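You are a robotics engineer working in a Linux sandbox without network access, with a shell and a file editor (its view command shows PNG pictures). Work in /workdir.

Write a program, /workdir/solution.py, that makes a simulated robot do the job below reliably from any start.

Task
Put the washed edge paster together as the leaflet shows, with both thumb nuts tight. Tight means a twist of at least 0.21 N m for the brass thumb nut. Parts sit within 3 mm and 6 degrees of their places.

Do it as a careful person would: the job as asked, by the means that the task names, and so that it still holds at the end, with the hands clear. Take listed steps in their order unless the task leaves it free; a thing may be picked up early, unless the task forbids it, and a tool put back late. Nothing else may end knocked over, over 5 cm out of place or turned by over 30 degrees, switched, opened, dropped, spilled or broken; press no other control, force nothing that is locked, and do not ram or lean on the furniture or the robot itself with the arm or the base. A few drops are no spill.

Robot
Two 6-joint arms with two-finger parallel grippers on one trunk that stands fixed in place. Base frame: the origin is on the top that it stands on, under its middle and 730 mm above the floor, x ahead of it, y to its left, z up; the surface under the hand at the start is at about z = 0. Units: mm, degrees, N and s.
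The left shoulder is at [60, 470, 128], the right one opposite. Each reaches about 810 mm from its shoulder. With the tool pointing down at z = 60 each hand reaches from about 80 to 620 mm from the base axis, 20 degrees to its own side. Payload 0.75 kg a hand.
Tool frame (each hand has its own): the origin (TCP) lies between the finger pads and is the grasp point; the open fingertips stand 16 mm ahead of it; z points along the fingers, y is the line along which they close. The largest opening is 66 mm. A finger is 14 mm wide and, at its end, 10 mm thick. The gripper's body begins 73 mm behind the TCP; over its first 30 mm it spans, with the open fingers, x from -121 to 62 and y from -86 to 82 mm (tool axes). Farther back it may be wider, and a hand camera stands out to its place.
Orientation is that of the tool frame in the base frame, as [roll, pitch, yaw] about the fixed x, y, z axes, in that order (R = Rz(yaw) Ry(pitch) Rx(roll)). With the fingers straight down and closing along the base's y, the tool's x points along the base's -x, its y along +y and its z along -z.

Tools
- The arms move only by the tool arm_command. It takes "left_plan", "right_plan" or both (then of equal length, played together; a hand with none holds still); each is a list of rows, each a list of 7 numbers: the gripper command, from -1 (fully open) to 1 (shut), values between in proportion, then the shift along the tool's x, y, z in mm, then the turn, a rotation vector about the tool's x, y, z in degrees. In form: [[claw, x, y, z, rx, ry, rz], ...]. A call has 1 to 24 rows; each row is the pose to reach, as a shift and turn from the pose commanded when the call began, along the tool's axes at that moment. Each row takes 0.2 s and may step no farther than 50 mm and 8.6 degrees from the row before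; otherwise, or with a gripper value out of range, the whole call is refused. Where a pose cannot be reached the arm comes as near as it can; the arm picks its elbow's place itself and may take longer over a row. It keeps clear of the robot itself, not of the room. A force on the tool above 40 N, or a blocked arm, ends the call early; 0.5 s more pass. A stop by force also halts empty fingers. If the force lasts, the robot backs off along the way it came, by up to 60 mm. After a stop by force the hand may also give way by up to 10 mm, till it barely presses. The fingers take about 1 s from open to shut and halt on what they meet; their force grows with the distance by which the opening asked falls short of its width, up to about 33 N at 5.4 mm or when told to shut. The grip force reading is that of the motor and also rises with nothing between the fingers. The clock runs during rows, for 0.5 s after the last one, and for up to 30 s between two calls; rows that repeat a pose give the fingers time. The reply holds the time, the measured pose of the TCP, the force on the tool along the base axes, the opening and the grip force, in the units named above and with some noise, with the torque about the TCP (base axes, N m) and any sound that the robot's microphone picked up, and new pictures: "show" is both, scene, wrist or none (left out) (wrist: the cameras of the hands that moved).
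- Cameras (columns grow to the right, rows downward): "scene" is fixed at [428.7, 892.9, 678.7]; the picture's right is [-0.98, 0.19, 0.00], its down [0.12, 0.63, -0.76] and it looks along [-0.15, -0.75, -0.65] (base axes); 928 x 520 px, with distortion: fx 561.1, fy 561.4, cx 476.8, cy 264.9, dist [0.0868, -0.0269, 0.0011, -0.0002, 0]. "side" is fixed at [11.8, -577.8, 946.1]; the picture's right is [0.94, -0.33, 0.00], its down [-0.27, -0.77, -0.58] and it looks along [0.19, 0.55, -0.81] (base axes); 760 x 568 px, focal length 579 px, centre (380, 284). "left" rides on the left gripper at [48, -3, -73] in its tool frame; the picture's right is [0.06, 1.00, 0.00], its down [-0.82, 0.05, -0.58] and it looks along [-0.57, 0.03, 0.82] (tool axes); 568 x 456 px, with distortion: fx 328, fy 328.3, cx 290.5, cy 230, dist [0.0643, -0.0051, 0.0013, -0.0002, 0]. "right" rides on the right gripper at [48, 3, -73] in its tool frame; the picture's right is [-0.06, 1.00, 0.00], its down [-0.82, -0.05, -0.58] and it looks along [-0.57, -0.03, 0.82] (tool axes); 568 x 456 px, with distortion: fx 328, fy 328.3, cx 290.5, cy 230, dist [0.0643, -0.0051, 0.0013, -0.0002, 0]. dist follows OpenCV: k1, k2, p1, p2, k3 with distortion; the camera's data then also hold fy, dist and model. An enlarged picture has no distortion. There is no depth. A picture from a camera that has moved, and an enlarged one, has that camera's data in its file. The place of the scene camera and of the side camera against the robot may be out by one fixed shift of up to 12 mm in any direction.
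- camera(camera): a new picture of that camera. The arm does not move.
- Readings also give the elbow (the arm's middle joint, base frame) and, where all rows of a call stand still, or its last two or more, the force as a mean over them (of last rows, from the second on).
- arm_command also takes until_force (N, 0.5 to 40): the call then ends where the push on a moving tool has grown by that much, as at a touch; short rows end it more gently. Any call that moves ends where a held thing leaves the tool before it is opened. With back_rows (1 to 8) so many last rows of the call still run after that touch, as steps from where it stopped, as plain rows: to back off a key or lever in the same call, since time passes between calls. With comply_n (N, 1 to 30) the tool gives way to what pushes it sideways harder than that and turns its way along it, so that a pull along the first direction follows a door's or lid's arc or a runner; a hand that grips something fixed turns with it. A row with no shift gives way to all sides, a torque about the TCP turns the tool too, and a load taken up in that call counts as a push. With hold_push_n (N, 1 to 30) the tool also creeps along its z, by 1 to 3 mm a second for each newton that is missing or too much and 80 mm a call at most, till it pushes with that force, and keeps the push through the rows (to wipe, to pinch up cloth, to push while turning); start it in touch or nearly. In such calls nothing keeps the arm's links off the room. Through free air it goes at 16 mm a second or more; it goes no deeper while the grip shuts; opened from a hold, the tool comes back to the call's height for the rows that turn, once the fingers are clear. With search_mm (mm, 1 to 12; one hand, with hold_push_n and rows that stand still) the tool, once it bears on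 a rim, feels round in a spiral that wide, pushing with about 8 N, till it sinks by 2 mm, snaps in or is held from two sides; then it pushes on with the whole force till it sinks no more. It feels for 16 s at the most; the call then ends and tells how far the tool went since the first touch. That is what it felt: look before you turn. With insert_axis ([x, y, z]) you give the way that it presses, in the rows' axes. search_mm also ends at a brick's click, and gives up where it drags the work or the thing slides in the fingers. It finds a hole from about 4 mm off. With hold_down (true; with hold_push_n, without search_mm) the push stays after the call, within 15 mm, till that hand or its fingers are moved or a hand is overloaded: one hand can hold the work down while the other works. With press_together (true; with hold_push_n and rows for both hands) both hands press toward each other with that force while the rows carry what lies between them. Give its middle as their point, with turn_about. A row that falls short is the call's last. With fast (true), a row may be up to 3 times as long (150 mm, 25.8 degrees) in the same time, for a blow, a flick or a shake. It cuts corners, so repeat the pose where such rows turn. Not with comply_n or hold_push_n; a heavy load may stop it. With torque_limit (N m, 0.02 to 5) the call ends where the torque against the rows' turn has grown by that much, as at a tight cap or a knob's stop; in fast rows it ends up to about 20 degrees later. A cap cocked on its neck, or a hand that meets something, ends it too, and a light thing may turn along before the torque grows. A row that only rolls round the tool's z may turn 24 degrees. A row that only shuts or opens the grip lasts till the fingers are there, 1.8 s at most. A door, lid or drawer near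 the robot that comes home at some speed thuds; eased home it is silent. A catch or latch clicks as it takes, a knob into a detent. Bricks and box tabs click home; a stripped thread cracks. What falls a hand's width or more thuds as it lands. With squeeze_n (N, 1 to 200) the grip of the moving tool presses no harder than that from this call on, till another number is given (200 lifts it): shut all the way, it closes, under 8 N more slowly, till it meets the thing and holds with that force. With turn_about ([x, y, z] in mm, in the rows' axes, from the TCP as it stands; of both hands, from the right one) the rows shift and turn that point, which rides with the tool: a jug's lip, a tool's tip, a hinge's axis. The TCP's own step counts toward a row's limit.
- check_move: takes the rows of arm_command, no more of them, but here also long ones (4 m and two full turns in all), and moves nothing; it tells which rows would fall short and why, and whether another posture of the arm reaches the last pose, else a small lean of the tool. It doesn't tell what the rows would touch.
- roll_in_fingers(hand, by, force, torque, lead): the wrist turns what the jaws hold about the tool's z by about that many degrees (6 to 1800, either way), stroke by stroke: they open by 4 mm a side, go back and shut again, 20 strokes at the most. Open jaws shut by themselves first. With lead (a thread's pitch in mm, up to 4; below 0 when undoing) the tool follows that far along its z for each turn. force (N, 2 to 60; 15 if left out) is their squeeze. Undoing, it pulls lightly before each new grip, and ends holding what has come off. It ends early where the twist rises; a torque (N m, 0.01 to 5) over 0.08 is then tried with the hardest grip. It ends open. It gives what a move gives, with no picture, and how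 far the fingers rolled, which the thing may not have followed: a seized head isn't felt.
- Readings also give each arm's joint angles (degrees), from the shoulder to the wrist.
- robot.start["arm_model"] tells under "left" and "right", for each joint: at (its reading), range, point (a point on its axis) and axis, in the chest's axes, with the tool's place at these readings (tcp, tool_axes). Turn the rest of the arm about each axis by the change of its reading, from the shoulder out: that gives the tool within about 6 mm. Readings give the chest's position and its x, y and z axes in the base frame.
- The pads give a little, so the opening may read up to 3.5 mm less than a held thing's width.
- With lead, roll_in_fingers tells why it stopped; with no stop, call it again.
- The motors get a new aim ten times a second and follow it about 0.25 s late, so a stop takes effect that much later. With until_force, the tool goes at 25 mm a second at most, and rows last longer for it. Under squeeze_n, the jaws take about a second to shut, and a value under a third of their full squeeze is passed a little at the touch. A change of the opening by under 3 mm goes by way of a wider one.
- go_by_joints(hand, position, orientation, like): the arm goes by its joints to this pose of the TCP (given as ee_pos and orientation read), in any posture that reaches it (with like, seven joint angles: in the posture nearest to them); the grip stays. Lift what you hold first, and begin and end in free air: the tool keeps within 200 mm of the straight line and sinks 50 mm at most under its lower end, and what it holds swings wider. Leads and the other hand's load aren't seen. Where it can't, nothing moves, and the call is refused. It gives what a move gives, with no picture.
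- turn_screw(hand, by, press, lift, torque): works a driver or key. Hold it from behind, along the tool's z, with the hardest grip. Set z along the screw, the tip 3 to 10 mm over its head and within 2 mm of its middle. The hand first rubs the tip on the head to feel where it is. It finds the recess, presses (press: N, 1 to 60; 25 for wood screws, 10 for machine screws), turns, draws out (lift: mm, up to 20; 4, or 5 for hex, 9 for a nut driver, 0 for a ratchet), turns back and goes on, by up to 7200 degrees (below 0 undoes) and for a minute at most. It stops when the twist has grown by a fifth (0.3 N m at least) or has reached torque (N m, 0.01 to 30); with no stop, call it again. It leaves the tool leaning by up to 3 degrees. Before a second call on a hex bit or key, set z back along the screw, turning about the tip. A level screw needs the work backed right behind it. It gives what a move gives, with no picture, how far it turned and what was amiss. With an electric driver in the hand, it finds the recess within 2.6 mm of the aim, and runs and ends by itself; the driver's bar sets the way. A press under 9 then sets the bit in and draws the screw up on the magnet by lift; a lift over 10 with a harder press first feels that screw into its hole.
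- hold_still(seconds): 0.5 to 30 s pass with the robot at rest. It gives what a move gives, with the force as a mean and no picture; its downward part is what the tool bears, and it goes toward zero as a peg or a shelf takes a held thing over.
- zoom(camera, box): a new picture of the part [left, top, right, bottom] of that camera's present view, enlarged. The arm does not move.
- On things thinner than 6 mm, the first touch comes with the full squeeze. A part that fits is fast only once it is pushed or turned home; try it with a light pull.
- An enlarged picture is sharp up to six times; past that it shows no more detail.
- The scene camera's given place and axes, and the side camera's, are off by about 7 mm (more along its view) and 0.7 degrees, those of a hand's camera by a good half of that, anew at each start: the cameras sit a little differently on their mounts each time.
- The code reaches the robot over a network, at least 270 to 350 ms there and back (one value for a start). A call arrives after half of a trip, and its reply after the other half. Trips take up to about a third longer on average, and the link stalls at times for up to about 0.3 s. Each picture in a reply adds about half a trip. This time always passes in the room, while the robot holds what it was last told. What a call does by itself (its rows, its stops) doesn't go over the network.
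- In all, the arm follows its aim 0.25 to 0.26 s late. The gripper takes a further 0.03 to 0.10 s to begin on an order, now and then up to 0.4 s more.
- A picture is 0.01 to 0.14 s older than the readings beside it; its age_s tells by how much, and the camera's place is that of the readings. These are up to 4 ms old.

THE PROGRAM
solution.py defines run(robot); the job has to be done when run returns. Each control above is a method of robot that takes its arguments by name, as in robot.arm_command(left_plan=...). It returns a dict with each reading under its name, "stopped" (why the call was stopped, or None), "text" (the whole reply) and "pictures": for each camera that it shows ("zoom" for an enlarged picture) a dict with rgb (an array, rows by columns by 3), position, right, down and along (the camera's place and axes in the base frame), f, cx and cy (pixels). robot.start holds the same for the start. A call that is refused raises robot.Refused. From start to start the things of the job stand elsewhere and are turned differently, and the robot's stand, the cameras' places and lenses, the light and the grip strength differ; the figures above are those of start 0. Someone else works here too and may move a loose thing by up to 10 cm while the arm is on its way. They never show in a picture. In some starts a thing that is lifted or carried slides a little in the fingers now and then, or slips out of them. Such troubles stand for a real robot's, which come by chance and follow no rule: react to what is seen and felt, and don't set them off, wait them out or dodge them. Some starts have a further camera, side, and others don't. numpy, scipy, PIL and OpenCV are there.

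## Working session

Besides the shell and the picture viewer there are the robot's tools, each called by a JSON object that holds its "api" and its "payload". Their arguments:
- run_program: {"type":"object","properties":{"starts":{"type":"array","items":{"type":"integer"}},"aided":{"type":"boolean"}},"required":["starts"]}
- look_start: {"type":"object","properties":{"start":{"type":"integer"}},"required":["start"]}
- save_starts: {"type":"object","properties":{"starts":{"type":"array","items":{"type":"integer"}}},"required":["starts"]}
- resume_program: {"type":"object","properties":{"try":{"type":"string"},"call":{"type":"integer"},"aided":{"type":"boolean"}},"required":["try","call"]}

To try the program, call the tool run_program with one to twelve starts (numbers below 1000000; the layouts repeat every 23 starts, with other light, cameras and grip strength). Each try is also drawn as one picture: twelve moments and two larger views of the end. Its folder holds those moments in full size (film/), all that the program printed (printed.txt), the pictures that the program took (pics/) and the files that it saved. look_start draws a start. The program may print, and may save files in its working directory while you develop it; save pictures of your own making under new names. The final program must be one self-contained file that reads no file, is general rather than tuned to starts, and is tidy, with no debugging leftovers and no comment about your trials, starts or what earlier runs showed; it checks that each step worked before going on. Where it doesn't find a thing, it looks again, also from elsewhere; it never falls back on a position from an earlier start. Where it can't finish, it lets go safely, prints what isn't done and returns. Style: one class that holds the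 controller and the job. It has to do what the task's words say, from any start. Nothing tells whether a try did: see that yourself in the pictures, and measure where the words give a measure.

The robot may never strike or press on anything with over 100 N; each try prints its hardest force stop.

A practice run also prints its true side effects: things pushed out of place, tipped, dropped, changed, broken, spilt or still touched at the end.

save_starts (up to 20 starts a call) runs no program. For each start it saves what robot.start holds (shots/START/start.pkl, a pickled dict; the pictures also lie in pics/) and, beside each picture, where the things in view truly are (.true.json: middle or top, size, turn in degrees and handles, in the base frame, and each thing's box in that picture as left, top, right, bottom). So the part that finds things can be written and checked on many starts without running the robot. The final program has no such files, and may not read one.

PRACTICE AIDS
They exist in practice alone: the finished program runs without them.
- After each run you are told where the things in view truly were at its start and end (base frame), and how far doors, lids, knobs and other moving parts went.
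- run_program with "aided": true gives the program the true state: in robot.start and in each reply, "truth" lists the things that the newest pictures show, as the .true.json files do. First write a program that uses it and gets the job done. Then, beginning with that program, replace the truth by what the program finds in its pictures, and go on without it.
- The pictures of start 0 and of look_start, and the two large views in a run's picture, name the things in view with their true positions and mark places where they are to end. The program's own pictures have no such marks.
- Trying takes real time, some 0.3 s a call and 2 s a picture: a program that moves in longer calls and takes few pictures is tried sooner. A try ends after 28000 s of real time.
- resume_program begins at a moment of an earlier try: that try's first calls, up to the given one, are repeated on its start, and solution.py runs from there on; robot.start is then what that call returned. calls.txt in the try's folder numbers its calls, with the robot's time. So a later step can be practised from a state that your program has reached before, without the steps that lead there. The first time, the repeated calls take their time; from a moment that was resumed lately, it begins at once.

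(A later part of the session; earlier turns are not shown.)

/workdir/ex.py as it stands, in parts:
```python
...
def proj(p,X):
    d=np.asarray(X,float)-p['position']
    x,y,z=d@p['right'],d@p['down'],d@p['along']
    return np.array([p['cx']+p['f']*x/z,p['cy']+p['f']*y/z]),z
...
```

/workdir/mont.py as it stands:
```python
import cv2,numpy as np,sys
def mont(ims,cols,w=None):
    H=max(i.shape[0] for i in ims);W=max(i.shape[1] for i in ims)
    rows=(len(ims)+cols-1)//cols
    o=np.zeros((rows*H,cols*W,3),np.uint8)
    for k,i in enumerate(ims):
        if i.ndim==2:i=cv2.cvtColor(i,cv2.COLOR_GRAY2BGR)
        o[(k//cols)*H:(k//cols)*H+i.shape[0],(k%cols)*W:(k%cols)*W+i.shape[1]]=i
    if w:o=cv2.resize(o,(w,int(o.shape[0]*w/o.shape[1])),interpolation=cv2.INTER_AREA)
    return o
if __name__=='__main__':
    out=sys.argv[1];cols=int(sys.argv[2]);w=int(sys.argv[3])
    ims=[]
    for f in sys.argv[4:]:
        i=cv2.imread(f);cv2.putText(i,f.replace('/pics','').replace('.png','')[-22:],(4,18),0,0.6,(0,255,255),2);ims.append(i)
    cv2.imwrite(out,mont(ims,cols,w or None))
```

View /workdir/v/c.png

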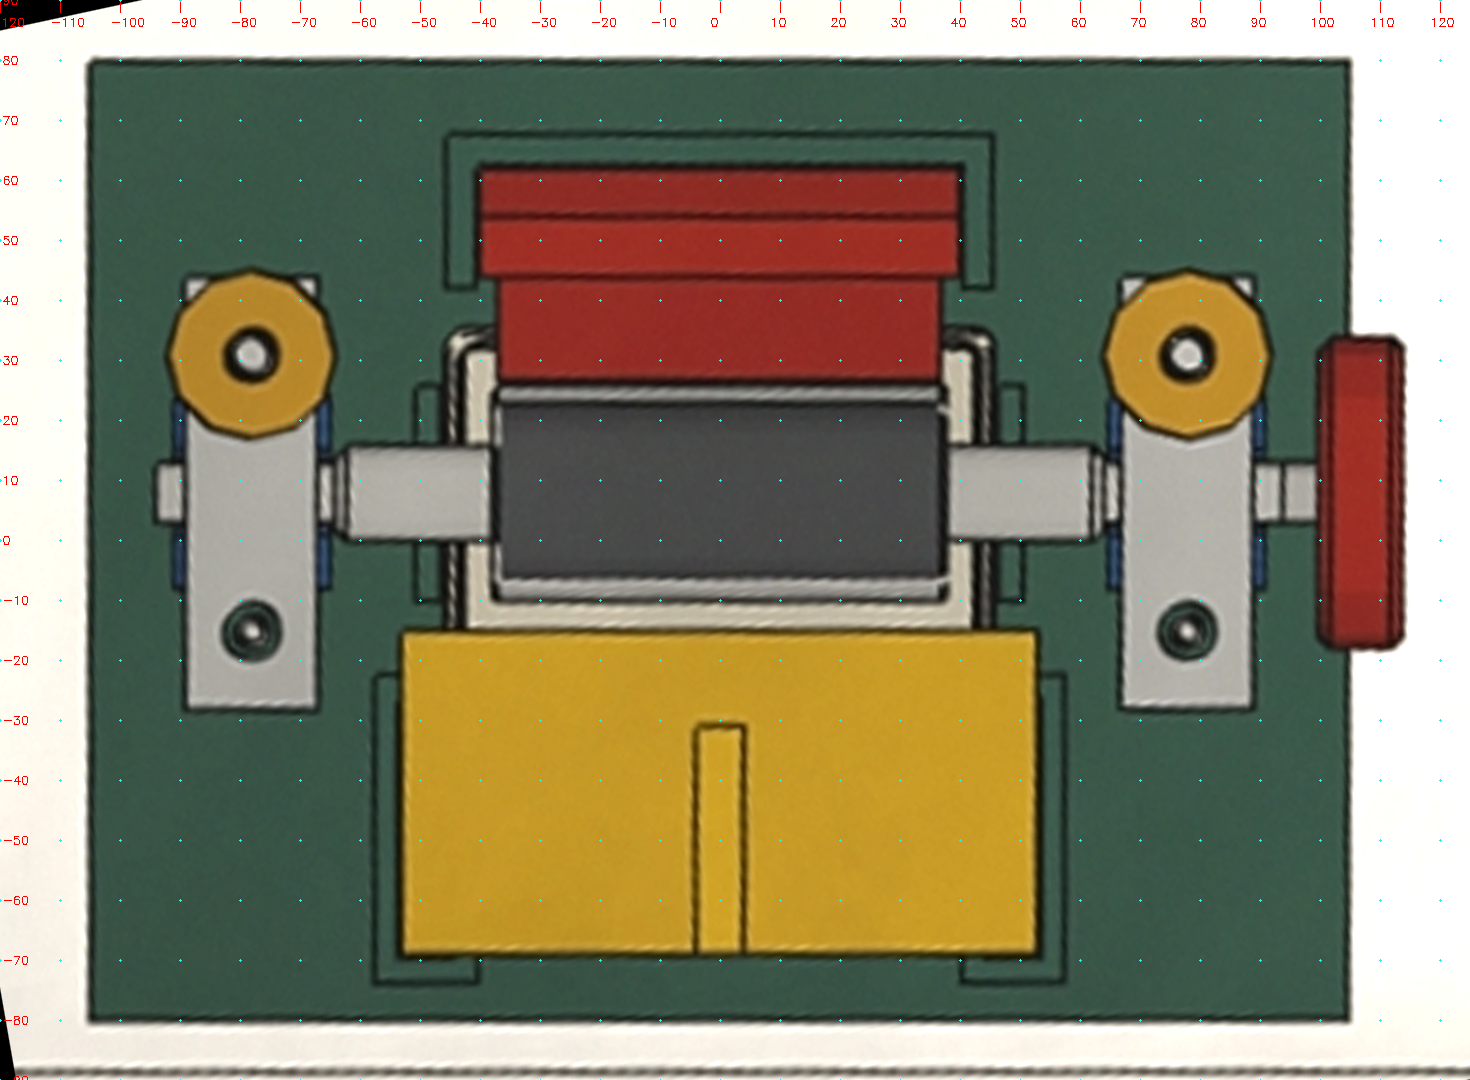

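```bash
mkdir -p /workdir/src; cd /workdir; cat > src/a_geom.py <<'E'
import itertools
import time
from types import SimpleNamespace as Record

import cv2
import numpy as np
from scipy.ndimage import gaussian_filter1d, maximum_filter1d
from scipy.spatial import ConvexHull
from scipy.spatial.transform import Rotation

X, Y, Z = np.eye(3)
DOWN = np.diag([-1.0, 1.0, -1.0, 1.0])


# ---------------------------------------------------------------- poses (4 x 4, mm, degrees)

def shift(x=0.0, y=0.0, z=0.0):
    pose = np.eye(4)
    pose[:3, 3] = x, y, z
    return pose


def turn(axis, degrees):
    pose = np.eye(4)
    pose[:3, :3] = cv2.Rodrigues(np.radians(degrees) * np.asarray(axis, float))[0]
    return pose


def inv(pose):
    out = np.eye(4)
    out[:3, :3] = pose[:3, :3].T
    out[:3, 3] = -pose[:3, :3].T @ pose[:3, 3]
    return out


def carry(pose, points):
    return points @ pose[:3, :3].T + pose[:3, 3]


def from_step(step):
    """The pose that shifts by step[:3] and turns by the rotation vector step[3:]."""
    pose = turn(step[3:], 1.0)
    pose[:3, 3] = step[:3]
    return pose


def to_step(pose):
    return np.r_[pose[:3, 3], np.degrees(Rotation.from_matrix(pose[:3, :3]).as_rotvec())]


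def unit(vectors):
    return vectors / (np.linalg.norm(vectors, axis=-1, keepdims=True) + 1e-12)


def yaw_of(pose):
    return np.degrees(np.arctan2(pose[1, 0], pose[0, 0]))


def wrap(degrees):
    return (degrees + 180.0) % 360.0 - 180.0


# ---------------------------------------------------------------- shapes: unions of convex solids

def solid(corners, colour, rounding=0.0, drawn=True):
    return Record(corners=np.array(corners, float), colour=colour, rounding=rounding, drawn=drawn)


def block(xs, ys, zs, colour, rounding=0.0, drawn=True):
    return solid(list(itertools.product(xs, ys, zs)), colour, rounding, drawn)


def circle(radius, sides):
    angles = np.arange(sides) * 2 * np.pi / sides
    return radius * np.c_[np.cos(angles), np.sin(angles)]


def peg(x, y, profile, colour, sides=16):
    """An upright round solid; profile lists (z, radius)."""
    return solid([(x + a, y + b, z) for z, r in profile for a, b in circle(r, sides)], colour)


def drum(profile, colour, sides=24):
    """A round solid about the x axis; profile lists (x, radius)."""
    return solid([(x, a, b) for x, r in profile for a, b in circle(r, sides)], colour)


def faces_and_edges(corners):
    hull = ConvexHull(corners)
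    _, first, face_of = np.unique(hull.equations.round(5) + 0.0, axis=0, return_index=True, return_inverse=True)
    planes, face_of, edges = hull.equations[first], face_of.ravel(), []
    for i, triangle in enumerate(hull.simplices):
        for k, j in enumerate(hull.neighbors[i]):
            if j > i and planes[face_of[i], :3] @ planes[face_of[j], :3] < 0.99999:
                a, b = np.delete(triangle, k)
                edges.append((corners[a], corners[b], planes[face_of[i], :3], planes[face_of[j], :3]))
    return planes, edges


def depth_inside(shape, points):
    """How deep each point lies in the shape (below 0: about how far outside)."""
    height = points @ shape.planes[:, :3].T + shape.planes[:, 3]
    return -np.maximum.reduceat(height, shape.first_plane, axis=1).min(axis=1)


def make_shape(solids, rims=(), spacing=1.0):
    """Planes for ray and clearance tests, and points along the edges that a camera can see.

    rims are further outlines on upward faces, such as holes, as (corner points, colour)."""
    planes, rows, colours = [], [], []

    def add_edge(a, b, normal_a, normal_b, rounding, colour):
        count = max(1, round(np.linalg.norm(b - a) / spacing))
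        for share in (np.arange(count) + 0.5) / count:
            rows.append(np.r_[a + share * (b - a), unit(b - a), normal_a, normal_b, rounding])
            colours.append(colour)

    for part in solids:
        faces, edges = faces_and_edges(part.corners)
        planes.append(faces)
        for edge in edges if part.drawn else ():
            add_edge(*edge, part.rounding, part.colour)
    for outline, colour in rims:
        for a, b in zip(outline, np.roll(outline, -1, axis=0)):
            add_edge(a, b, Z, Z, -1.0, colour)
    corners = np.vstack([part.corners for part in solids])
    shape = Record(solids=solids, planes=np.vstack(planes), low=corners.min(axis=0), high=corners.max(axis=0),
                   first_plane=np.cumsum([0] + [len(p) for p in planes[:-1]]), corners=corners)
    shape.middle = (shape.low + shape.high) / 2
    shape.radius = np.linalg.norm(corners - shape.middle, axis=1).max()
    if rows:
        rows = np.array(rows)
        points, normal_a, normal_b, rim = rows[:, :3], rows[:, 6:9], rows[:, 9:12], rows[:, 12] < 0
        across = unit(normal_a - normal_b)
        covered = sum(depth_inside(shape, points + 0.15 * unit(normal_a + normal_b) + side * 0.3 * across
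                                   - 0.2 * normal) > 0 for side, normal in ((1, normal_b), (-1, normal_a)))
        keep = np.flatnonzero(rim | (covered == 0))
        keep = np.random.default_rng(0).permutation(keep)
        shape.edge = Record(point=points[keep], along=rows[keep, 3:6], normal_a=normal_a[keep],
                            normal_b=normal_b[keep], rounding=np.maximum(rows[keep, 12], 0), rim=rim[keep],
                            colour=np.array(colours)[keep])
    return shape


def hidden_by(shape, eye, points, margin=0.0):
    """Whether the shape, grown by margin, lies between the eye and each point (all in the shape's axes)."""
    normals = shape.planes[:, :3].astype(np.float32)
    start = normals @ eye.astype(np.float32) + (shape.planes[:, 3] - margin).astype(np.float32)
    slope = (points - eye).astype(np.float32) @ normals.T
    slope[np.abs(slope) < 1e-6] = 1e-6
    cross = -start / slope
    enter = np.maximum.reduceat(np.where(slope < 0, cross, 0.0), shape.first_plane, axis=1)
    leave = np.minimum.reduceat(np.where(slope > 0, cross, 1.0), shape.first_plane, axis=1)
    return (enter < leave).any(axis=1)
E
cat > src/b_view.py <<'E'


# ---------------------------------------------------------------- pictures

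def camera_pose(picture):
    pose = np.eye(4)
    u, _, vt = np.linalg.svd(np.c_[picture["right"], picture["down"], picture["along"]])
    pose[:3, :3], pose[:3, 3] = u @ vt, picture["position"]
    return pose


def make_view(picture, white=None):
    """A picture with its lens, as log brightness and two colour shares, white balanced on the grey table."""
    rgb = np.asarray(picture["rgb"], np.float32) + 6.0
    if white is None:
        sample = rgb[::4, ::4].reshape(-1, 3)
        sample = sample[(sample.min(axis=1) > 65) & (sample.max(axis=1) < 1.35 * sample.min(axis=1))]
        white = np.median(sample / sample.mean(axis=1, keepdims=True), axis=0) if len(sample) > 50 else np.ones(3)
    rgb = cv2.GaussianBlur(rgb / np.float32(white), (0, 0), 0.7)
    red, green, blue = cv2.split(rgb)
    total = red + green + blue
    tone = cv2.merge([np.log(total / 3), 2.12 * (red - green) / total, 1.22 * (red + green - 2 * blue) / total])
    return Record(rgb=picture["rgb"], tone=tone, white=white, pose=camera_pose(picture), size=rgb.shape[1::-1],
                  focal=np.array([picture["f"], picture.get("fy", picture["f"])]), masks={}, slopes=None,
                  centre=np.array([picture["cx"], picture["cy"]]) - 0.5,
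                  dist=np.array(picture.get("dist", np.zeros(5)), float))


def project(view, points):
    """Pixels of points given in the camera's axes."""
    flat = points[..., :2] / np.maximum(points[..., 2:], 1.0)
    x, y = flat[..., 0], flat[..., 1]
    k1, k2, p1, p2 = view.dist[:4]
    square = np.minimum(x * x + y * y, 2.0)
    bent = flat * (1 + k1 * square + k2 * square ** 2)[..., None]
    bent[..., 0] += 2 * p1 * x * y + p2 * (square + 2 * x * x)
    bent[..., 1] += 2 * p2 * x * y + p1 * (square + 2 * y * y)
    return bent * view.focal + view.centre


def rays(view, pixels):
    """Directions, in the camera's axes, of the given pixels."""
    lens = np.array([[view.focal[0], 0, view.centre[0]], [0, view.focal[1], view.centre[1]], [0, 0, 1]])
    flat = cv2.undistortPoints(np.asarray(pixels, float).reshape(-1, 1, 2), lens, view.dist).reshape(-1, 2)
    return np.c_[flat, np.ones(len(flat))]


def in_picture(view, pixels, border=2):
    return ((pixels >= border) & (pixels <= np.array(view.size) - 1 - border)).all(axis=-1)


HUES = {"green": (168, 32, 0.16), "blue": (246, 28, 0.26), "red": (28, 17, 0.4), "gold": (74, 13, 0.4),
        "wood": (58, 11, 0.25)}


def colour_mask(view, colour):
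    """How well, from 0 to 1, each pixel has the colour; any colour not in HUES stands for a grey."""
    if colour not in view.masks:
        a, b = view.tone[..., 1], view.tone[..., 2]
        strength = np.hypot(a, b)
        if colour in HUES:
            hue, width, least = HUES[colour]
            off = np.abs(wrap(np.degrees(np.arctan2(b, a)) - hue))
            mask = np.clip(2.0 - off / width, 0, 1) * np.clip(2 * strength / least - 1, 0, 1)
        else:
            mask = np.clip(2.5 - strength / 0.1, 0, 1)
        view.masks[colour] = mask.astype(np.float32)
    return view.masks[colour]


def sample(image, pixels):
    pixels = pixels.astype(np.float32)
    return cv2.remap(image, pixels[..., 0], pixels[..., 1], cv2.INTER_LINEAR, borderMode=cv2.BORDER_REPLICATE)


def outline_mask(view, shape, pose):
    """The pixels that the shape covers when it has this pose in the camera's axes."""
    mask = np.zeros(view.size[::-1], np.uint8)
    for part in shape.solids:
        pixels = np.clip(project(view, carry(pose, part.corners)), -4000, 4000)
        cv2.fillConvexPoly(mask, cv2.convexHull((pixels * 8).round().astype(np.int32)), 1, shift=3)
    return mask


def visible_edges(view, shape, pose, screens=(), most=500):
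    """The edge points of a shape that this view shows. Poses are in the camera's axes.

    screens lists (shape, pose, margin) of other things that may stand in the way."""
    edge, eye = shape.edge, inv(pose)[:3, 3]
    sight = unit(edge.point - eye)
    face_a, face_b = -(edge.normal_a * sight).sum(axis=1), -(edge.normal_b * sight).sum(axis=1)
    contour = face_a * face_b < 0
    sharp = (edge.normal_a * edge.normal_b).sum(axis=1) < 0.8
    crease = (np.minimum(face_a, face_b) > 0.08) & (sharp | edge.rim)
    side = np.cross(sight, edge.along)
    index = np.flatnonzero((contour | crease) & (np.linalg.norm(side, axis=1) > 0.25))
    index = index[in_picture(view, project(view, carry(pose, edge.point[index])), 3)][:3 * most]
    middle = unit(edge.normal_a[index] + edge.normal_b[index])
    side = unit(side[index])
    side *= np.where((side * middle).sum(axis=1) < 0, -1, 1)[:, None]
    clear = ~hidden_by(shape, eye, edge.point[index] + 0.2 * middle - 0.3 * sight[index])
    points = edge.point[index] + edge.rounding[index, None] * (
        np.where(contour[index, None], side, middle) - np.sqrt(2) * middle)
    seen = carry(pose, points)
    clear &= seen[:, 2] > 20
    for other, other_pose, margin in screens:
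        back = inv(other_pose)
        clear[clear] = ~hidden_by(other, back[:3, 3], carry(back, seen[clear]), margin)
    keep = np.flatnonzero(clear)[:most]
    index, points, seen, side = index[keep], points[keep], seen[keep], side[keep]
    pixels = project(view, seen)
    tangent = unit(project(view, seen + 0.1 * edge.along[index] @ pose[:3, :3].T) - pixels)
    normal = np.c_[tangent[:, 1], -tangent[:, 0]]
    outward = project(view, seen + 0.1 * side @ pose[:3, :3].T) - pixels
    normal *= np.where((normal * outward).sum(axis=1) < 0, -1, 1)[:, None]
    outer = contour[index] & ~hidden_by(shape, eye, eye + 1.6 * (points + 1.5 * side - eye))
    return Record(index=index, point=points, pixel=pixels, normal=normal, contour=contour[index], outer=outer,
                  colour=edge.colour[index])


def edge_strength(view, edges, reach):
    """For each edge point, how much the picture looks like that edge at -reach .. reach pixels across it."""
    if view.slopes is None:
        weighted = view.tone * np.float32([1.0, 1.3, 1.3])
        view.slopes = [cv2.Scharr(weighted, -1, *order, scale=1 / 32) for order in ((1, 0), (0, 1))]
    normal = edges.normal[:, None, :]
    tangent = normal[..., ::-1] * (1, -1)
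    line = edges.pixel[:, None, :] + np.arange(-reach, reach + 1)[None, :, None] * normal
    slope_x, slope_y = (sum(sample(s, line + k * tangent) for k in (-2, -1, 0, 1, 2)) / 5 for s in view.slopes)
    across = np.linalg.norm(slope_x * normal[..., :1] + slope_y * normal[..., 1:], axis=2)
    along = np.linalg.norm(slope_x * tangent[..., :1] + slope_y * tangent[..., 1:], axis=2)
    weight = np.clip(1.5 - 2.5 * along / (across + 1e-4), 0, 1) * in_picture(view, line)
    for colour in set(edges.colour):
        rows = edges.colour == colour
        mask = colour_mask(view, colour)
        inner, beyond = (sample(mask, line[rows] + k * normal[rows]) for k in (-2.5, 2.5))
        if colour in HUES:
            weight[rows] *= np.where(edges.outer[rows, None], inner * (1 - 0.85 * beyond), inner * beyond)
        else:
            weight[rows] *= 0.15 + 0.85 * inner
    return across, weight


def find_peaks(across, weight, count=6):
    """The strongest few edges on each search line: where they are (pixels) and how good (0 to 1)."""
    before, here, after = across[:, :-2], across[:, 1:-1], across[:, 2:]
    good = np.where((here > before) & (here >= after), weight[:, 1:-1] * here ** 2 / (here ** 2 + 0.02 ** 2), 0)
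    place = np.arange(here.shape[1]) - here.shape[1] // 2 + 0.5 * (after - before) / np.maximum(
        2 * here - before - after, 1e-6) * (good > 0)
    best = np.argsort(-good, axis=1)[:, :count]
    return np.take_along_axis(place, best, 1), np.take_along_axis(good, best, 1)


def edge_jacobian(view, edges, pose):
    """Pixels that each edge point moves across its edge for a step of the shape in its own axes."""
    seen = carry(pose, edges.point)
    scale = edges.normal * view.focal / seen[:, 2:]
    pull = np.c_[scale, -(scale * seen[:, :2]).sum(axis=1) / seen[:, 2]] @ pose[:3, :3]
    return np.c_[pull, np.radians(np.cross(edges.point, pull))]


def settle(jacobian, place, good, starts, offset, widths, worth):
    """From each start, climb to the nearest step that lays the edges on peaks. Steps are in units of the prior."""
    steps = starts
    for width in widths:
        miss = place[None] - (steps @ jacobian.T).astype(np.float32)[..., None]
        like = good[None] * np.exp(-0.5 * (miss / width) ** 2)
        total = like.sum(axis=2) + 0.15
        share = like.sum(axis=2) / total * worth / width ** 2
        pull = (like * miss).sum(axis=2) / total * worth / width ** 2
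        stiffness = np.einsum("sn,ni,nj->sij", share, jacobian, jacobian, optimize=True) + np.eye(len(offset))
        steps = steps + np.linalg.solve(stiffness, (pull @ jacobian - steps - offset)[..., None])[..., 0]
    score = worth * np.log(total / 0.15).sum(axis=1) - 0.5 * ((steps + offset) ** 2).sum(axis=1)
    return steps, score, stiffness, like.max(axis=2)


def best_starts(jacobian, place, good, offset, reach, rng, keep=10):
    """Search the whole prior, from coarse to fine, for the steps that lay most edges on peaks."""
    table = np.zeros((len(place), 2 * reach + 1), np.float32)
    np.maximum.at(table, (np.arange(len(place))[:, None], np.clip(place.round().astype(int) + reach, 0, 2 * reach)),
                  good)
    rows, size = np.arange(len(place)) * table.shape[1], len(offset)
    moves, directions = np.linalg.eigh(jacobian.T @ jacobian / len(place))
    moves = np.sqrt(np.maximum(moves, 1e-9))
    steps = np.vstack([np.zeros(size), 1.2 * rng.normal(size=(2500, size)) - offset])
    width = max(moves.max() / 5, 1.0)
    while True:
        field = gaussian_filter1d(maximum_filter1d(table, int(width) * 2 + 1, axis=1), 0.6 * width, axis=1)
        columns = np.clip((steps @ jacobian.T).round().astype(int) + reach, 0, 2 * reach)
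        score = field.ravel()[rows + columns].mean(axis=1) - 0.003 * ((steps + offset) ** 2).sum(axis=1)
        steps = steps[np.argsort(-score)[:60]]
        if width <= 1.0:
            break
        width = max(width / 1.7, 1.0)
        spread = np.minimum(1.3 * width / moves, 0.6)
        steps = np.vstack([steps, np.repeat(steps, 25, axis=0) + rng.normal(size=(1500, size)) * spread @ directions.T])
    chosen = [steps[0]]
    for step in steps[1:]:
        if len(chosen) < keep and min(np.linalg.norm((step - other) @ directions * moves) for other in chosen) > 1.0:
            chosen.append(step)
    return np.array(chosen)


def fit_shape(views, shape, guess, spread, search=True, most=400):
    """Lay a shape's edges on the pictures.

    views lists (view, the camera's pose, screens) in the axes of guess. spread (6 x k) is the square root of
    the guess's covariance, as steps in the shape's own axes. Gives the pose, its covariance and the share of
    the edges that were found."""
    rng = np.random.default_rng(1)
    offset, pose = np.zeros(spread.shape[1]), guess
    fit = Record(pose=guess, support=0.0, outer_support=0.0, count=0, covariance=spread @ spread.T, score=0.0)
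    for stage in ("wide", "near", "fine") if search else ("near", "fine"):
        seen = []
        for view, camera, screens in views:
            back = inv(camera)
            edges = visible_edges(view, shape, back @ pose, [(s, back @ p, m) for s, p, m in screens], most)
            if len(edges.index) >= 8:
                seen.append((view, edges, edge_jacobian(view, edges, back @ pose) @ spread))
        if not seen:
            return fit
        jacobian = np.vstack([item[2] for item in seen])
        doubt = np.percentile(np.linalg.norm(jacobian, axis=1), 90)
        reach = int(np.clip({"wide": 3 * doubt + 4, "near": min(doubt + 4, 9), "fine": 4}[stage], 4, 110))
        peaks = [find_peaks(*edge_strength(view, edges, reach + 1), count=min(reach // 2 + 1, 12))
                 for view, edges, _ in seen]
        place, good = (np.vstack(column).astype(np.float32) for column in zip(*peaks))
        worth = min(1.0, 60.0 / len(place))
        if stage == "fine":
            starts, widths = np.zeros((1, len(offset))), (1.2, 1.0, 0.8, 0.8, 0.8, 0.8)
        else:
            narrow = 1.0 if stage == "wide" else min(1.0, 3.0 / doubt)
            starts = narrow * best_starts(jacobian * narrow, place, good, offset * narrow, reach, rng)
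            widths = (2.0, 1.5, 1.2, 1.0, 1.0)
        steps, score, stiffness, found = settle(jacobian, place, good, starts, offset, widths, worth)
        best = np.argmax(score)
        offset, pose = offset + steps[best], pose @ from_step(spread @ steps[best])
    outer = np.concatenate([edges.outer for _, edges, _ in seen])
    found = np.minimum(found[best] / 0.4, 1.0)
    return Record(pose=pose, support=found.mean(), outer_support=found[outer].mean() if outer.any() else 0.0,
                  count=len(found), covariance=spread @ np.linalg.inv(stiffness[best]) @ spread.T,
                  score=score[best], surprise=np.linalg.norm(offset))
E
cat > dev.py <<'E'
import pickle,json,glob,sys,os
for _f in ('a_geom','b_view'):
    exec(compile(open(f'/workdir/src/{_f}.py').read(),f'/workdir/src/{_f}.py','exec'))
from mont import mont
np.set_printoptions(precision=2,suppress=True,linewidth=160)
def load_pic(f):
    if f.endswith('.pkl'): return pickle.load(open(f,'rb'))
    p=json.load(open(f[:-4]+'.json')); p['rgb']=cv2.imread(f)[:,:,::-1].copy(); return p
def overlay(view,items,scale=2,crop=True,img=None):
    im=cv2.resize(np.ascontiguousarray(view.rgb[:,:,::-1]),None,fx=scale,fy=scale,interpolation=cv2.INTER_CUBIC) if img is None else img
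    allp=[]
    for shape,pose,screens in items:
        e=visible_edges(view,shape,pose,screens,5000)
        for p,o in zip(e.pixel,e.outer):
            q=((p+0.5)*scale-0.5).round().astype(int)
            im[max(q[1],0):q[1]+1+(scale>1.5),max(q[0],0):q[0]+1+(scale>1.5)]=(0,255,255) if o else (255,0,255)
        allp.append(e.pixel)
    if crop and sum(map(len,allp)):
        p=np.vstack(allp)*scale; lo=np.maximum(p.min(0)-20,0).astype(int);hi=(p.max(0)+20).astype(int)
        im=im[lo[1]:hi[1],lo[0]:hi[0]]
    return im
def cam_spread(pose_in_cam,mm=(4,4,4),deg=(2,2,2),pivot=(0,0,0)):
    # spread of the shape (own axes) due to camera uncertainty
    out=[]
    for k,s in enumerate(list(mm)+list(deg)):
        d=np.zeros(6);d[k]=0.01
        out.append(to_step(inv(pose_in_cam)@shift(*pivot)@from_step(d)@inv(shift(*pivot))@pose_in_cam)*100*s)
    return np.array(out).T
E
python3 - <<'E'
exec(open('/workdir/dev.py').read())
# hue statistics
for f,pts in [('runs/004_start8/pics/011_zoom.png',[(300,230),(150,250),(500,100)]),('runs/005_start1/blue_-3.pkl',[(350,245),(350,280),(300,170)]),('runs/005_start1/brass_-53.pkl',[(310,215),(310,260),(260,140)]),('runs/005_start1/wiper_-160.pkl',[(280,220),(300,310)]),('runs/005_start1/table_-25.pkl',[(280,180),(200,110)]),('runs/005_start1/nut_40.pkl',[(200,230),(260,120)]),('runs/005_start1/steel_50.pkl',[(130,100),(230,260),(300,230)]),('runs/005_start1/trough_-30.pkl',[(300,200),(150,220)])]:
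    v=make_view(load_pic(f))
    for x,y in pts:
        t=v.tone[y,x];print(f[-18:],v.rgb[y,x],round(np.degrees(np.arctan2(t[2],t[1]))%360),np.hypot(t[1],t[2]).round(2),v.white)
E
```

```text
/pics/011_zoom.png [ 89 123 108] 186 0.21 [1.   1.01 1.  ]
/pics/011_zoom.png [101 149 134] 194 0.25 [1.   1.01 1.  ]
/pics/011_zoom.png [ 88 124 109] 186 0.22 [1.   1.01 1.  ]
start1/blue_-3.pkl [ 62 100 161] 246 0.54 [0.95 0.99 1.06]
start1/blue_-3.pkl [30 55 95] 246 0.63 [0.95 0.99 1.06]
start1/blue_-3.pkl [ 50  78 128] 247 0.53 [0.95 0.99 1.06]
art1/brass_-53.pkl [144 112  38] 72 0.77 [0.97 0.99 1.04]
art1/brass_-53.pkl [83 50  0] 66 1.19 [0.97 0.99 1.04]
art1/brass_-53.pkl [89 71 28] 72 0.69 [0.97 0.99 1.04]
rt1/wiper_-160.pkl [102  42  41] 33 0.8 [0.95 0.99 1.06]
rt1/wiper_-160.pkl [160  67  65] 33 0.78 [0.95 0.99 1.06]
art1/table_-25.pkl [193 162  65] 75 0.68 [0.97 0.99 1.04]
art1/table_-25.pkl [159 138  66] 76 0.58 [0.97 0.99 1.04]
_start1/nut_40.pkl [147 119  41] 72 0.77 [0.94 1.   1.06]
_start1/nut_40.pkl [98 81 33] 72 0.69 [0.94 1.   1.06]
tart1/steel_50.pkl [216  85  80] 33 0.9 [0.94 1.   1.06]
tart1/steel_50.pkl [153 119  85] 58 0.47 [0.94 1.   1.06]
tart1/steel_50.pkl [178 190 203] 240 0.01 [0.94 1.   1.06]
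rt1/trough_-30.pkl [178 176 174] 67 0.07 [0.97 0.99 1.04]
rt1/trough_-30.pkl [213 211 210] 66 0.07 [0.97 0.99 1.04]
```

```bash
cd /workdir; python3 - <<'E'
import re
s=open('src/b_view.py').read()
s=re.sub(r'HUES = \{.*?\}\n','HUES = {"green": (188, 22, 0.14), "blue": (246, 14, 0.28), "red": (33, 9, 0.42), "gold": (73, 8, 0.42),\n        "wood": (57, 6, 0.28)}\n',s,flags=re.S)
open('src/b_view.py','w').write(s)
E
cat > dims.py <<'E'
exec(open('/workdir/dev.py').read())
from scipy.spatial import cKDTree
def fit_dims(build,P,data,free,iters=4,prior=1.0,verbose=True):
    # data: list of dict(view,pose(in cam),screens)
    P=dict(P);P0=dict(P)
    for it in range(iters):
        sh=build(P)
        feat=lambda e:np.c_[e.point,e.normal_a+e.normal_b]
        D=[]
        for k in free:
            Q=dict(P);Q[k]+=0.02;s2=build(Q)
            d,j=cKDTree(feat(s2.edge)).query(feat(sh.edge))
            dp=(s2.edge.point[j]-sh.edge.point)/0.02
            dp-=sh.edge.along*(dp*sh.edge.along).sum(1,keepdims=True)
            dp[np.linalg.norm(dp,axis=1)>4]=0
            D.append((dp,(s2.edge.rounding[j]-sh.edge.rounding)/0.02))
        H=np.eye(len(free))/prior**2;g=-np.array([P[k]-P0[k] for k in free])/prior**2;res=[]
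        for d in data:
            v=d['view']
            f=fit_shape([(v,np.eye(4),d['screens'])],sh,d['pose'],cam_spread(d['pose'],(1.5,)*3,(0.5,)*3,d['pose'][:3,3]),search=False,most=1500)
            d['pose']=f.pose;d['support']=f.support
            e=visible_edges(v,sh,f.pose,d['screens'],3000)
            J=edge_jacobian(v,e,f.pose)
            ppm=np.median(np.linalg.norm(J[:,:3],axis=1))
            reach=int(max(4,2.5*ppm))
            place,good=find_peaks(*edge_strength(v,e,reach+1))
            w=max(0.9,ppm*(0.9 if it<iters/2 else 0.4))
            like=good*np.exp(-0.5*(place/w)**2);b=like.argmax(1);r=place[np.arange(len(b)),b];wt=like.max(1)
            ed=sh.edge;i=e.index;mid=unit(ed.normal_a[i]+ed.normal_b[i]);eye=inv(f.pose)[:3,3]
            side=unit(np.cross(unit(ed.point[i]-eye),ed.along[i]));side*=np.where((side*mid).sum(1)<0,-1,1)[:,None]
            dr=np.where(e.contour[:,None],side,mid)-np.sqrt(2)*mid
            K=np.array([((dp[i]+dr*rr[i,None])*J[:,:3]).sum(1) for dp,rr in D]).T
            wt=wt*(wt>0.1)*0.2
            A=J.T@(J*wt[:,None])+np.eye(6)*0.02;B=J.T@(K*wt[:,None])
            H+=K.T@(K*wt[:,None])-B.T@np.linalg.solve(A,B);g+=K.T@(wt*r)-B.T@np.linalg.solve(A,J.T@(wt*r))
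            res.append(np.sqrt((wt*r*r).sum()/wt.sum())/ppm)
        st=np.linalg.solve(H,g);sd=np.sqrt(np.diag(np.linalg.inv(H)))
        for k,s in zip(free,st):P[k]+=float(s)
    if verbose:
        print('rms mm',np.round(res,2),'support',np.round([d['support'] for d in data],2))
        print(', '.join(f'{k}={P[k]:.2f}({s:.2f})' for k,s in zip(free,sd)))
    return P
def truth_pose(start,name,near=None):
    best=None
    for f in glob.glob(f'/workdir/shots/{start}/pics/*.true.json'):
        for t in json.load(open(f))['things']:
            if name in t['name'] and (near is None or np.hypot(*(np.array(t['centre'][:2])-near[:2]))<20): return t
def frame_b(P):
    g='green';S=[block((-105,105),(-80,80),(0,P['h']),g,P['rb'])];h=P['h']-0.01;r=P['rp'];rr=P['rr']
    for s in (-1,1):
        xs=(s*(P['px']-P['pw']),s*(P['px']+P['pw']))
        S+=[block(xs,(P['py']+P['gap'],P['py']+P['pe']),(h,P['pt']),g,r),block(xs,(P['py']-P['gap'],P['py']-P['pe']),(h,P['pt']),g,r),block(xs,(P['py']-P['pe'],P['py']+P['pe']),(h,P['pf']),g,r)]
        S+=[peg(s*P['px'],P['py']+P['sy'],[(P['pt']-.01,P['sr']),(P['st']-1.2,P['sr']),(P['st'],P['sr']-1)],'steel'),peg(s*P['px'],P['py']-P['sy'],[(P['pt']-.01,P['nr']),(P['nt']-2,P['nr']),(P['nt'],P['nr']-1)],'steel')]
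        S+=[block((s*P['tx0'],s*P['tx1']),(P['py']-P['tl'],P['py']+P['tl']),(h,P['th']),g,rr),block((-P['tl2'],P['tl2']),(P['py']+s*P['ty0'],P['py']+s*P['ty1']),(h,P['th']),g,rr)]
        S+=[block((s*P['wx0'],s*P['wx1']),(P['wy0'],P['wy2']),(h,P['wh']),g,rr)]
        S+=[block((s*P['kx0'],s*P['kx1']),(P['ky0'],P['ky3']),(h,P['kh']),g,rr),block((s*P['kx2'],s*P['kx3']),(P['ky0'],P['ky3']),(h,P['kh']),g,rr),block((s*P['kx0'],s*P['kx3']),(P['ky0'],P['ky1']),(h,P['kh']),g,rr),block((s*P['kx0'],s*P['kx3']),(P['ky2'],P['ky3']),(h,P['kh']),g,rr)]
    S+=[block((-P['wx1'],P['wx1']),(P['wy1'],P['wy2']),(h,P['wh']),g,rr),block((-P['tl2'],P['tl2']),(P['vy0'],P['vy1']),(h,P['vh']),g,rr)]
    return make_shape(S,spacing=1.5)
FP=dict(h=10,rb=2,rp=1,rr=0.8,px=78,pw=7,py=8,gap=12,pe=34,pt=92,pf=26,sy=23,sr=4,st=119,nr=3,nt=100,tx0=47,tx1=51,tl=18,th=15,tl2=28,ty0=28.3,ty1=32,wx0=41,wx1=46,wy0=42,wy1=63,wy2=68,wh=20,kx0=40,kx1=44,kx2=54,kx3=58,ky0=-74,ky1=-70,ky2=-26.5,ky3=-22.5,kh=20,vy0=40.3,vy1=43.3,vh=15)
E
cat > t1.py <<'E'
exec(open('/workdir/dims.py').read())
sh=frame_b(FP);print(len(sh.edge.point),len(sh.planes))
T=shift(312,-100,0)@turn(Z,-90)
data=[];ims=[]
for n in ('001','004','011','016','022','029','034'):
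    v=make_view(load_pic(f'runs/004_start8/pics/{n}_zoom.png'))
    g=inv(v.pose)@T
    t=time.time()
    f=fit_shape([(v,np.eye(4),[])],sh,g,cam_spread(g,(6,6,6),(2.5,)*3) if n>'005' else cam_spread(g,(6,6,6),(.6,)*3))
    print(n,f.support,f.outer_support,f.count,to_step(inv(v.pose)@T@inv(f.pose)),time.time()-t)
    data.append(dict(view=v,pose=f.pose,screens=[]))
    ims.append(overlay(v,[(sh,f.pose,[])],1.3,False))
cv2.imwrite('v/a.jpg',mont(ims[:4],2))
pickle.dump(data,open('v/fd.pkl','wb'))
E
python3 t1.py
```

```text
4060 274
001 0.5876207 0.6676698 400 [-2.69  8.45 -8.04  0.39  0.14 -0.05] 0.213639497756958
004 0.54518396 0.69597685 400 [-1.62 -3.48 -7.34 -0.88  0.55  0.65] 0.20567798614501953
011 0.51149154 0.39143437 400 [-2.68 -4.69  3.76  1.42 -3.31  1.2 ] 0.17636561393737793
016 0.6484831 0.5529848 400 [-4.06 -8.87  0.14  2.6  -0.55  3.33] 0.1733696460723877
022 0.7230958 0.63715506 400 [-2.85 -9.1  -2.09  1.85  0.82  3.81] 0.16958117485046387
029 0.5817222 0.45720938 400 [  1.61 -12.2   -2.27  -0.2    1.01   3.63] 0.16954565048217773
034 0.49316207 0.24168111 400 [ 7.91 -6.84  4.16 -0.88  0.03  2.86] 0.1825389862060547
```

View /workdir/v/a.jpg

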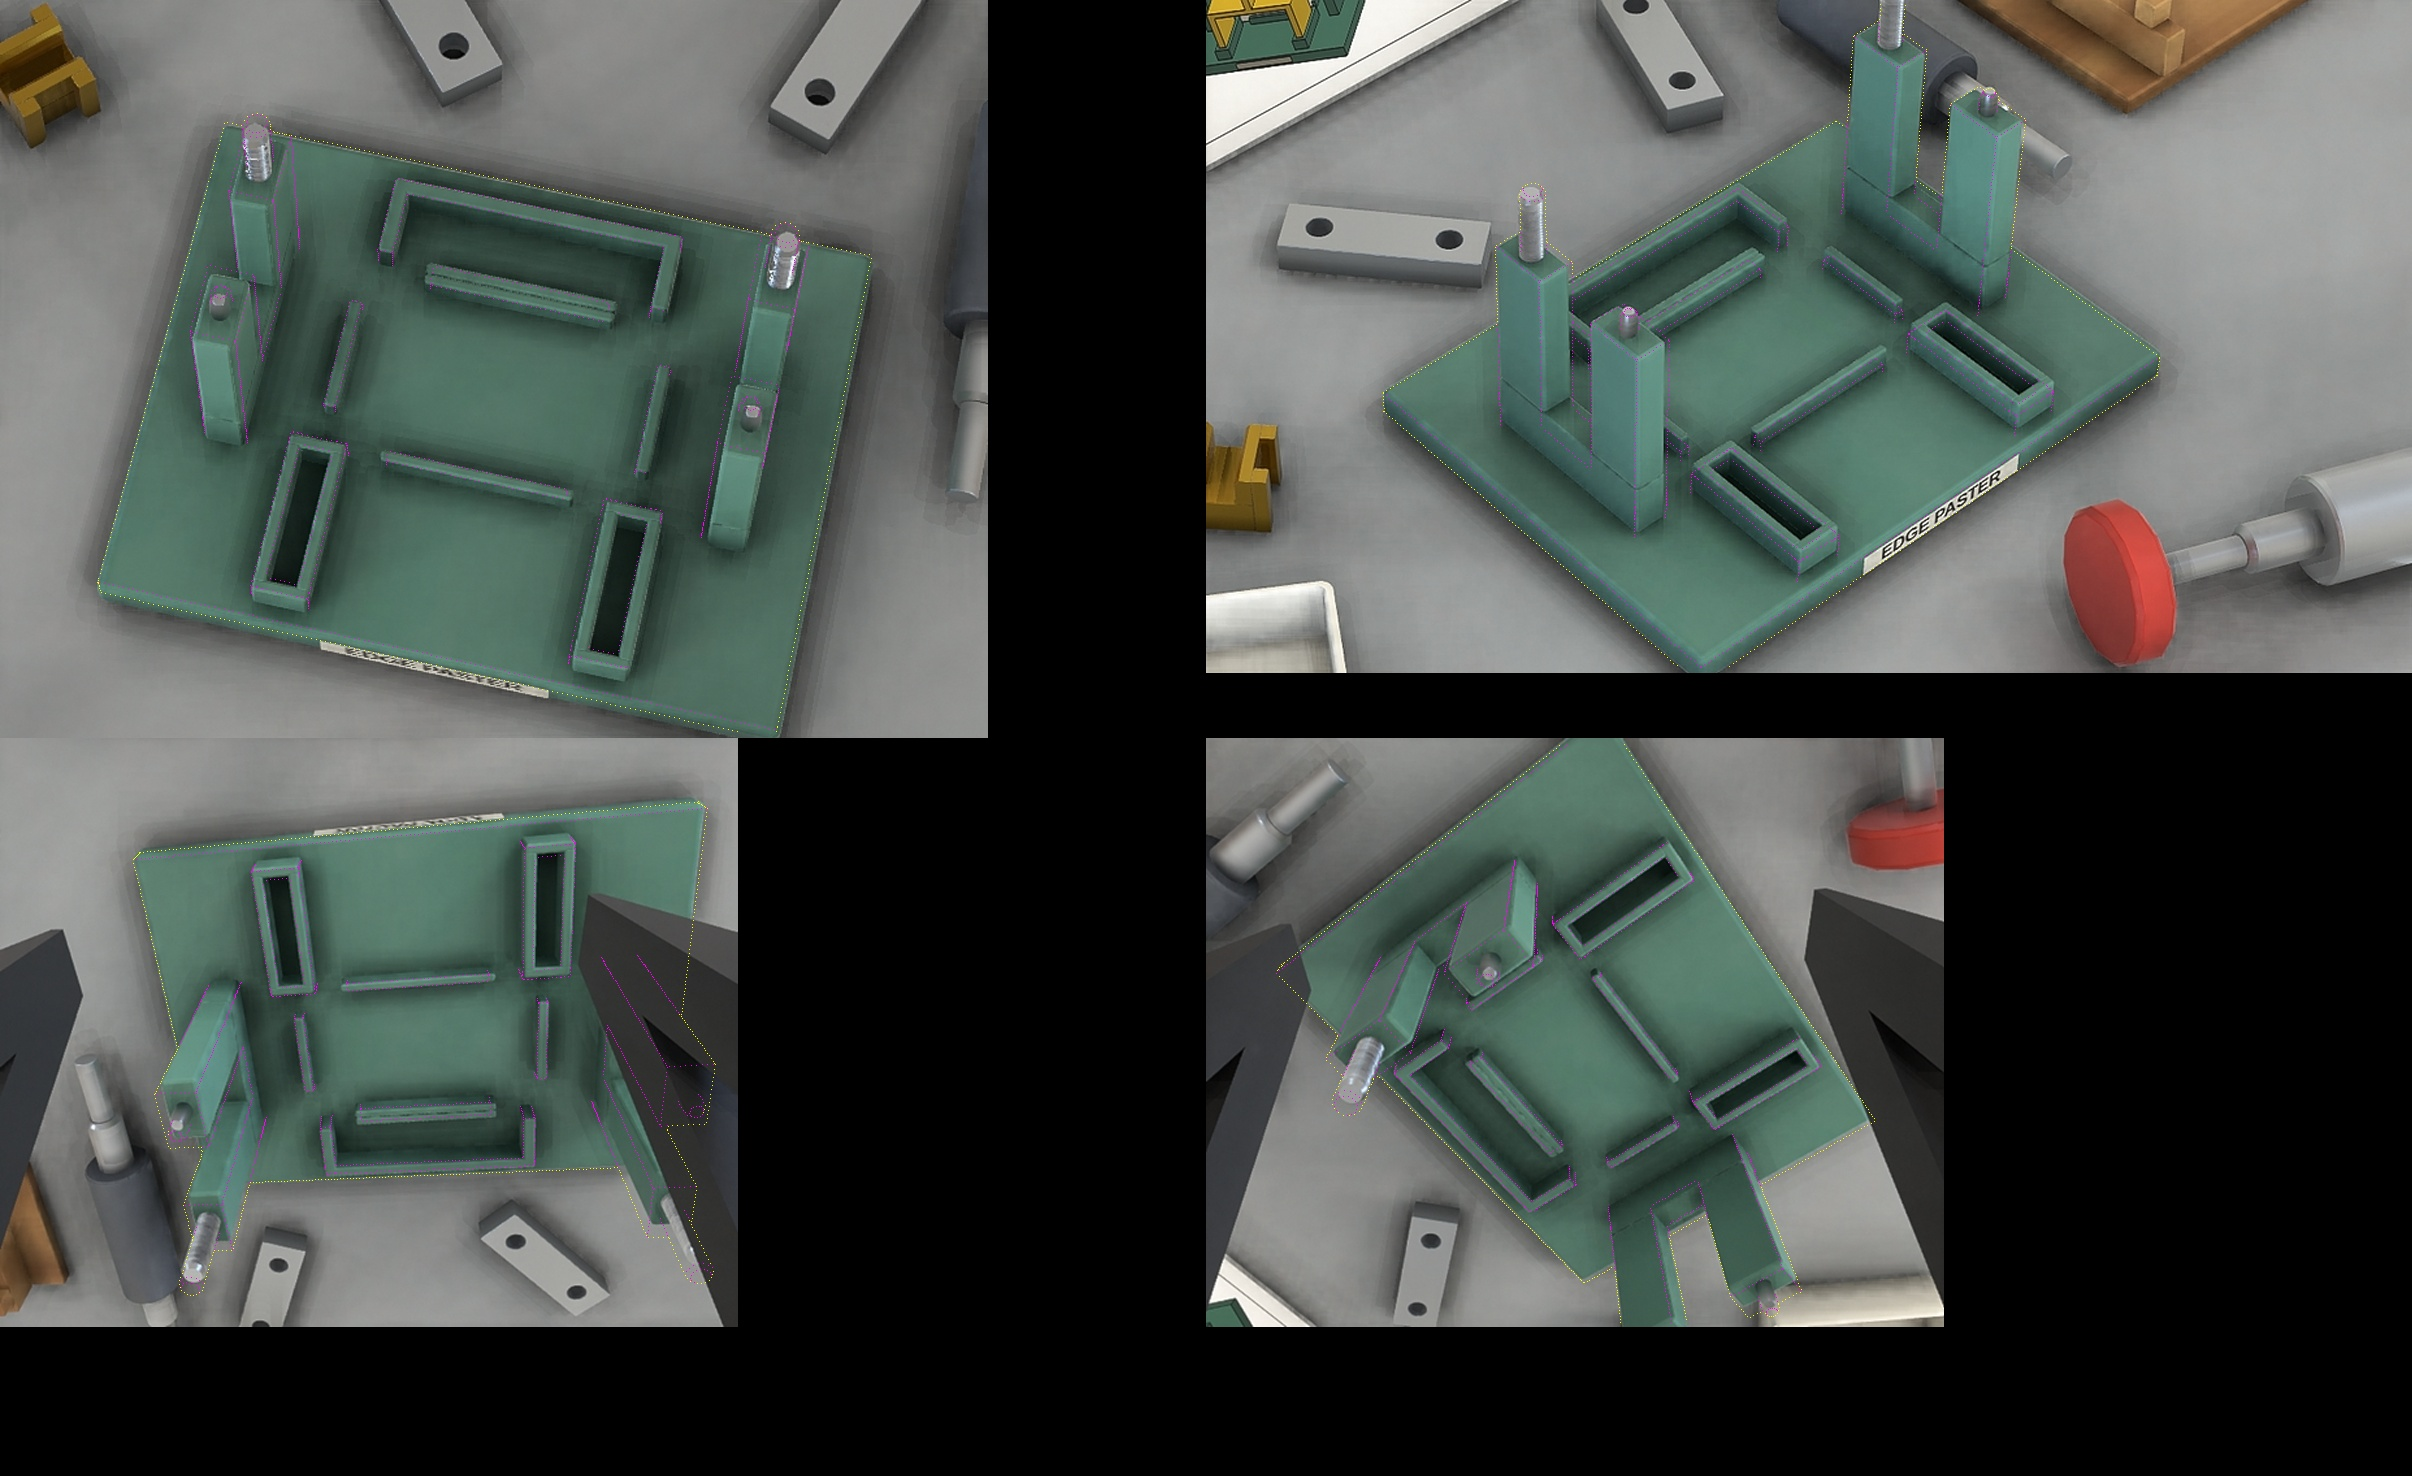

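```bash
cd /workdir; cat > t2.py <<'E'
exec(open('/workdir/dims.py').read())
data=pickle.load(open('v/fd.pkl','rb'))
FP.update(pt=89,pw=6.3,st=116,nt=99,pe=33.5,gap=12.5)
P=fit_dims(frame_b,FP,data,list(FP),iters=6,prior=2)
P=fit_dims(frame_b,P,data,list(FP),iters=4,prior=2)
sh=frame_b(P)
ims=[overlay(d['view'],[(sh,d['pose'],[])],1.6,True) for d in data]
cv2.imwrite('v/a.jpg',mont([ims[i] for i in (0,1,4,5)],2,2000))
E
python3 t2.py
```

```text
rms mm [0.14 0.19 0.18 0.2  0.23 0.2  0.19] support [0.82 0.78 0.58 0.76 0.68 0.78 0.69]
h=10.98(0.24), rb=9.35(0.33), rp=0.89(0.19), rr=0.24(0.23), px=77.64(0.05), pw=6.10(0.05), py=7.56(0.06), gap=11.93(0.07), pe=33.44(0.07), pt=87.17(0.27), pf=28.78(0.31), sy=22.97(0.07), sr=3.93(0.05), st=113.39(0.31), nr=2.89(0.07), nt=96.32(0.31), tx0=46.25(0.09), tx1=50.30(0.10), tl=17.62(0.18), th=16.78(0.24), tl2=29.61(0.15), ty0=27.99(0.08), ty1=31.59(0.10), wx0=40.36(0.11), wx1=45.27(0.09), wy0=41.56(0.21), wy1=61.87(0.10), wy2=66.86(0.11), wh=21.08(0.26), kx0=40.23(0.07), kx1=44.29(0.09), kx2=53.29(0.09), kx3=57.29(0.08), ky0=-72.81(0.13), ky1=-69.71(0.17), ky2=-26.88(0.17), ky3=-22.91(0.11), kh=20.79(0.24), vy0=39.42(0.11), vy1=42.78(0.11), vh=17.12(0.28)
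rms mm [0.15 0.19 0.18 0.21 0.23 0.21 0.19] support [0.83 0.78 0.57 0.76 0.68 0.77 0.69]
h=11.09(0.24), rb=9.69(0.31), rp=1.00(0.19), rr=0.24(0.23), px=77.63(0.05), pw=6.10(0.05), py=7.56(0.06), gap=11.87(0.07), pe=33.48(0.07), pt=87.38(0.26), pf=29.08(0.31), sy=22.98(0.07), sr=3.94(0.05), st=113.40(0.31), nr=2.89(0.07), nt=96.32(0.30), tx0=46.25(0.09), tx1=50.28(0.10), tl=17.62(0.18), th=16.96(0.24), tl2=29.61(0.15), ty0=27.99(0.08), ty1=31.58(0.10), wx0=40.34(0.11), wx1=45.26(0.09), wy0=41.65(0.22), wy1=61.86(0.10), wy2=66.87(0.11), wh=21.27(0.25), kx0=40.24(0.07), kx1=44.28(0.09), kx2=53.29(0.09), kx3=57.28(0.08), ky0=-72.82(0.13), ky1=-69.68(0.17), ky2=-26.86(0.17), ky3=-22.90(0.11), kh=20.95(0.24), vy0=39.42(0.11), vy1=42.79(0.11), vh=17.32(0.27)
```

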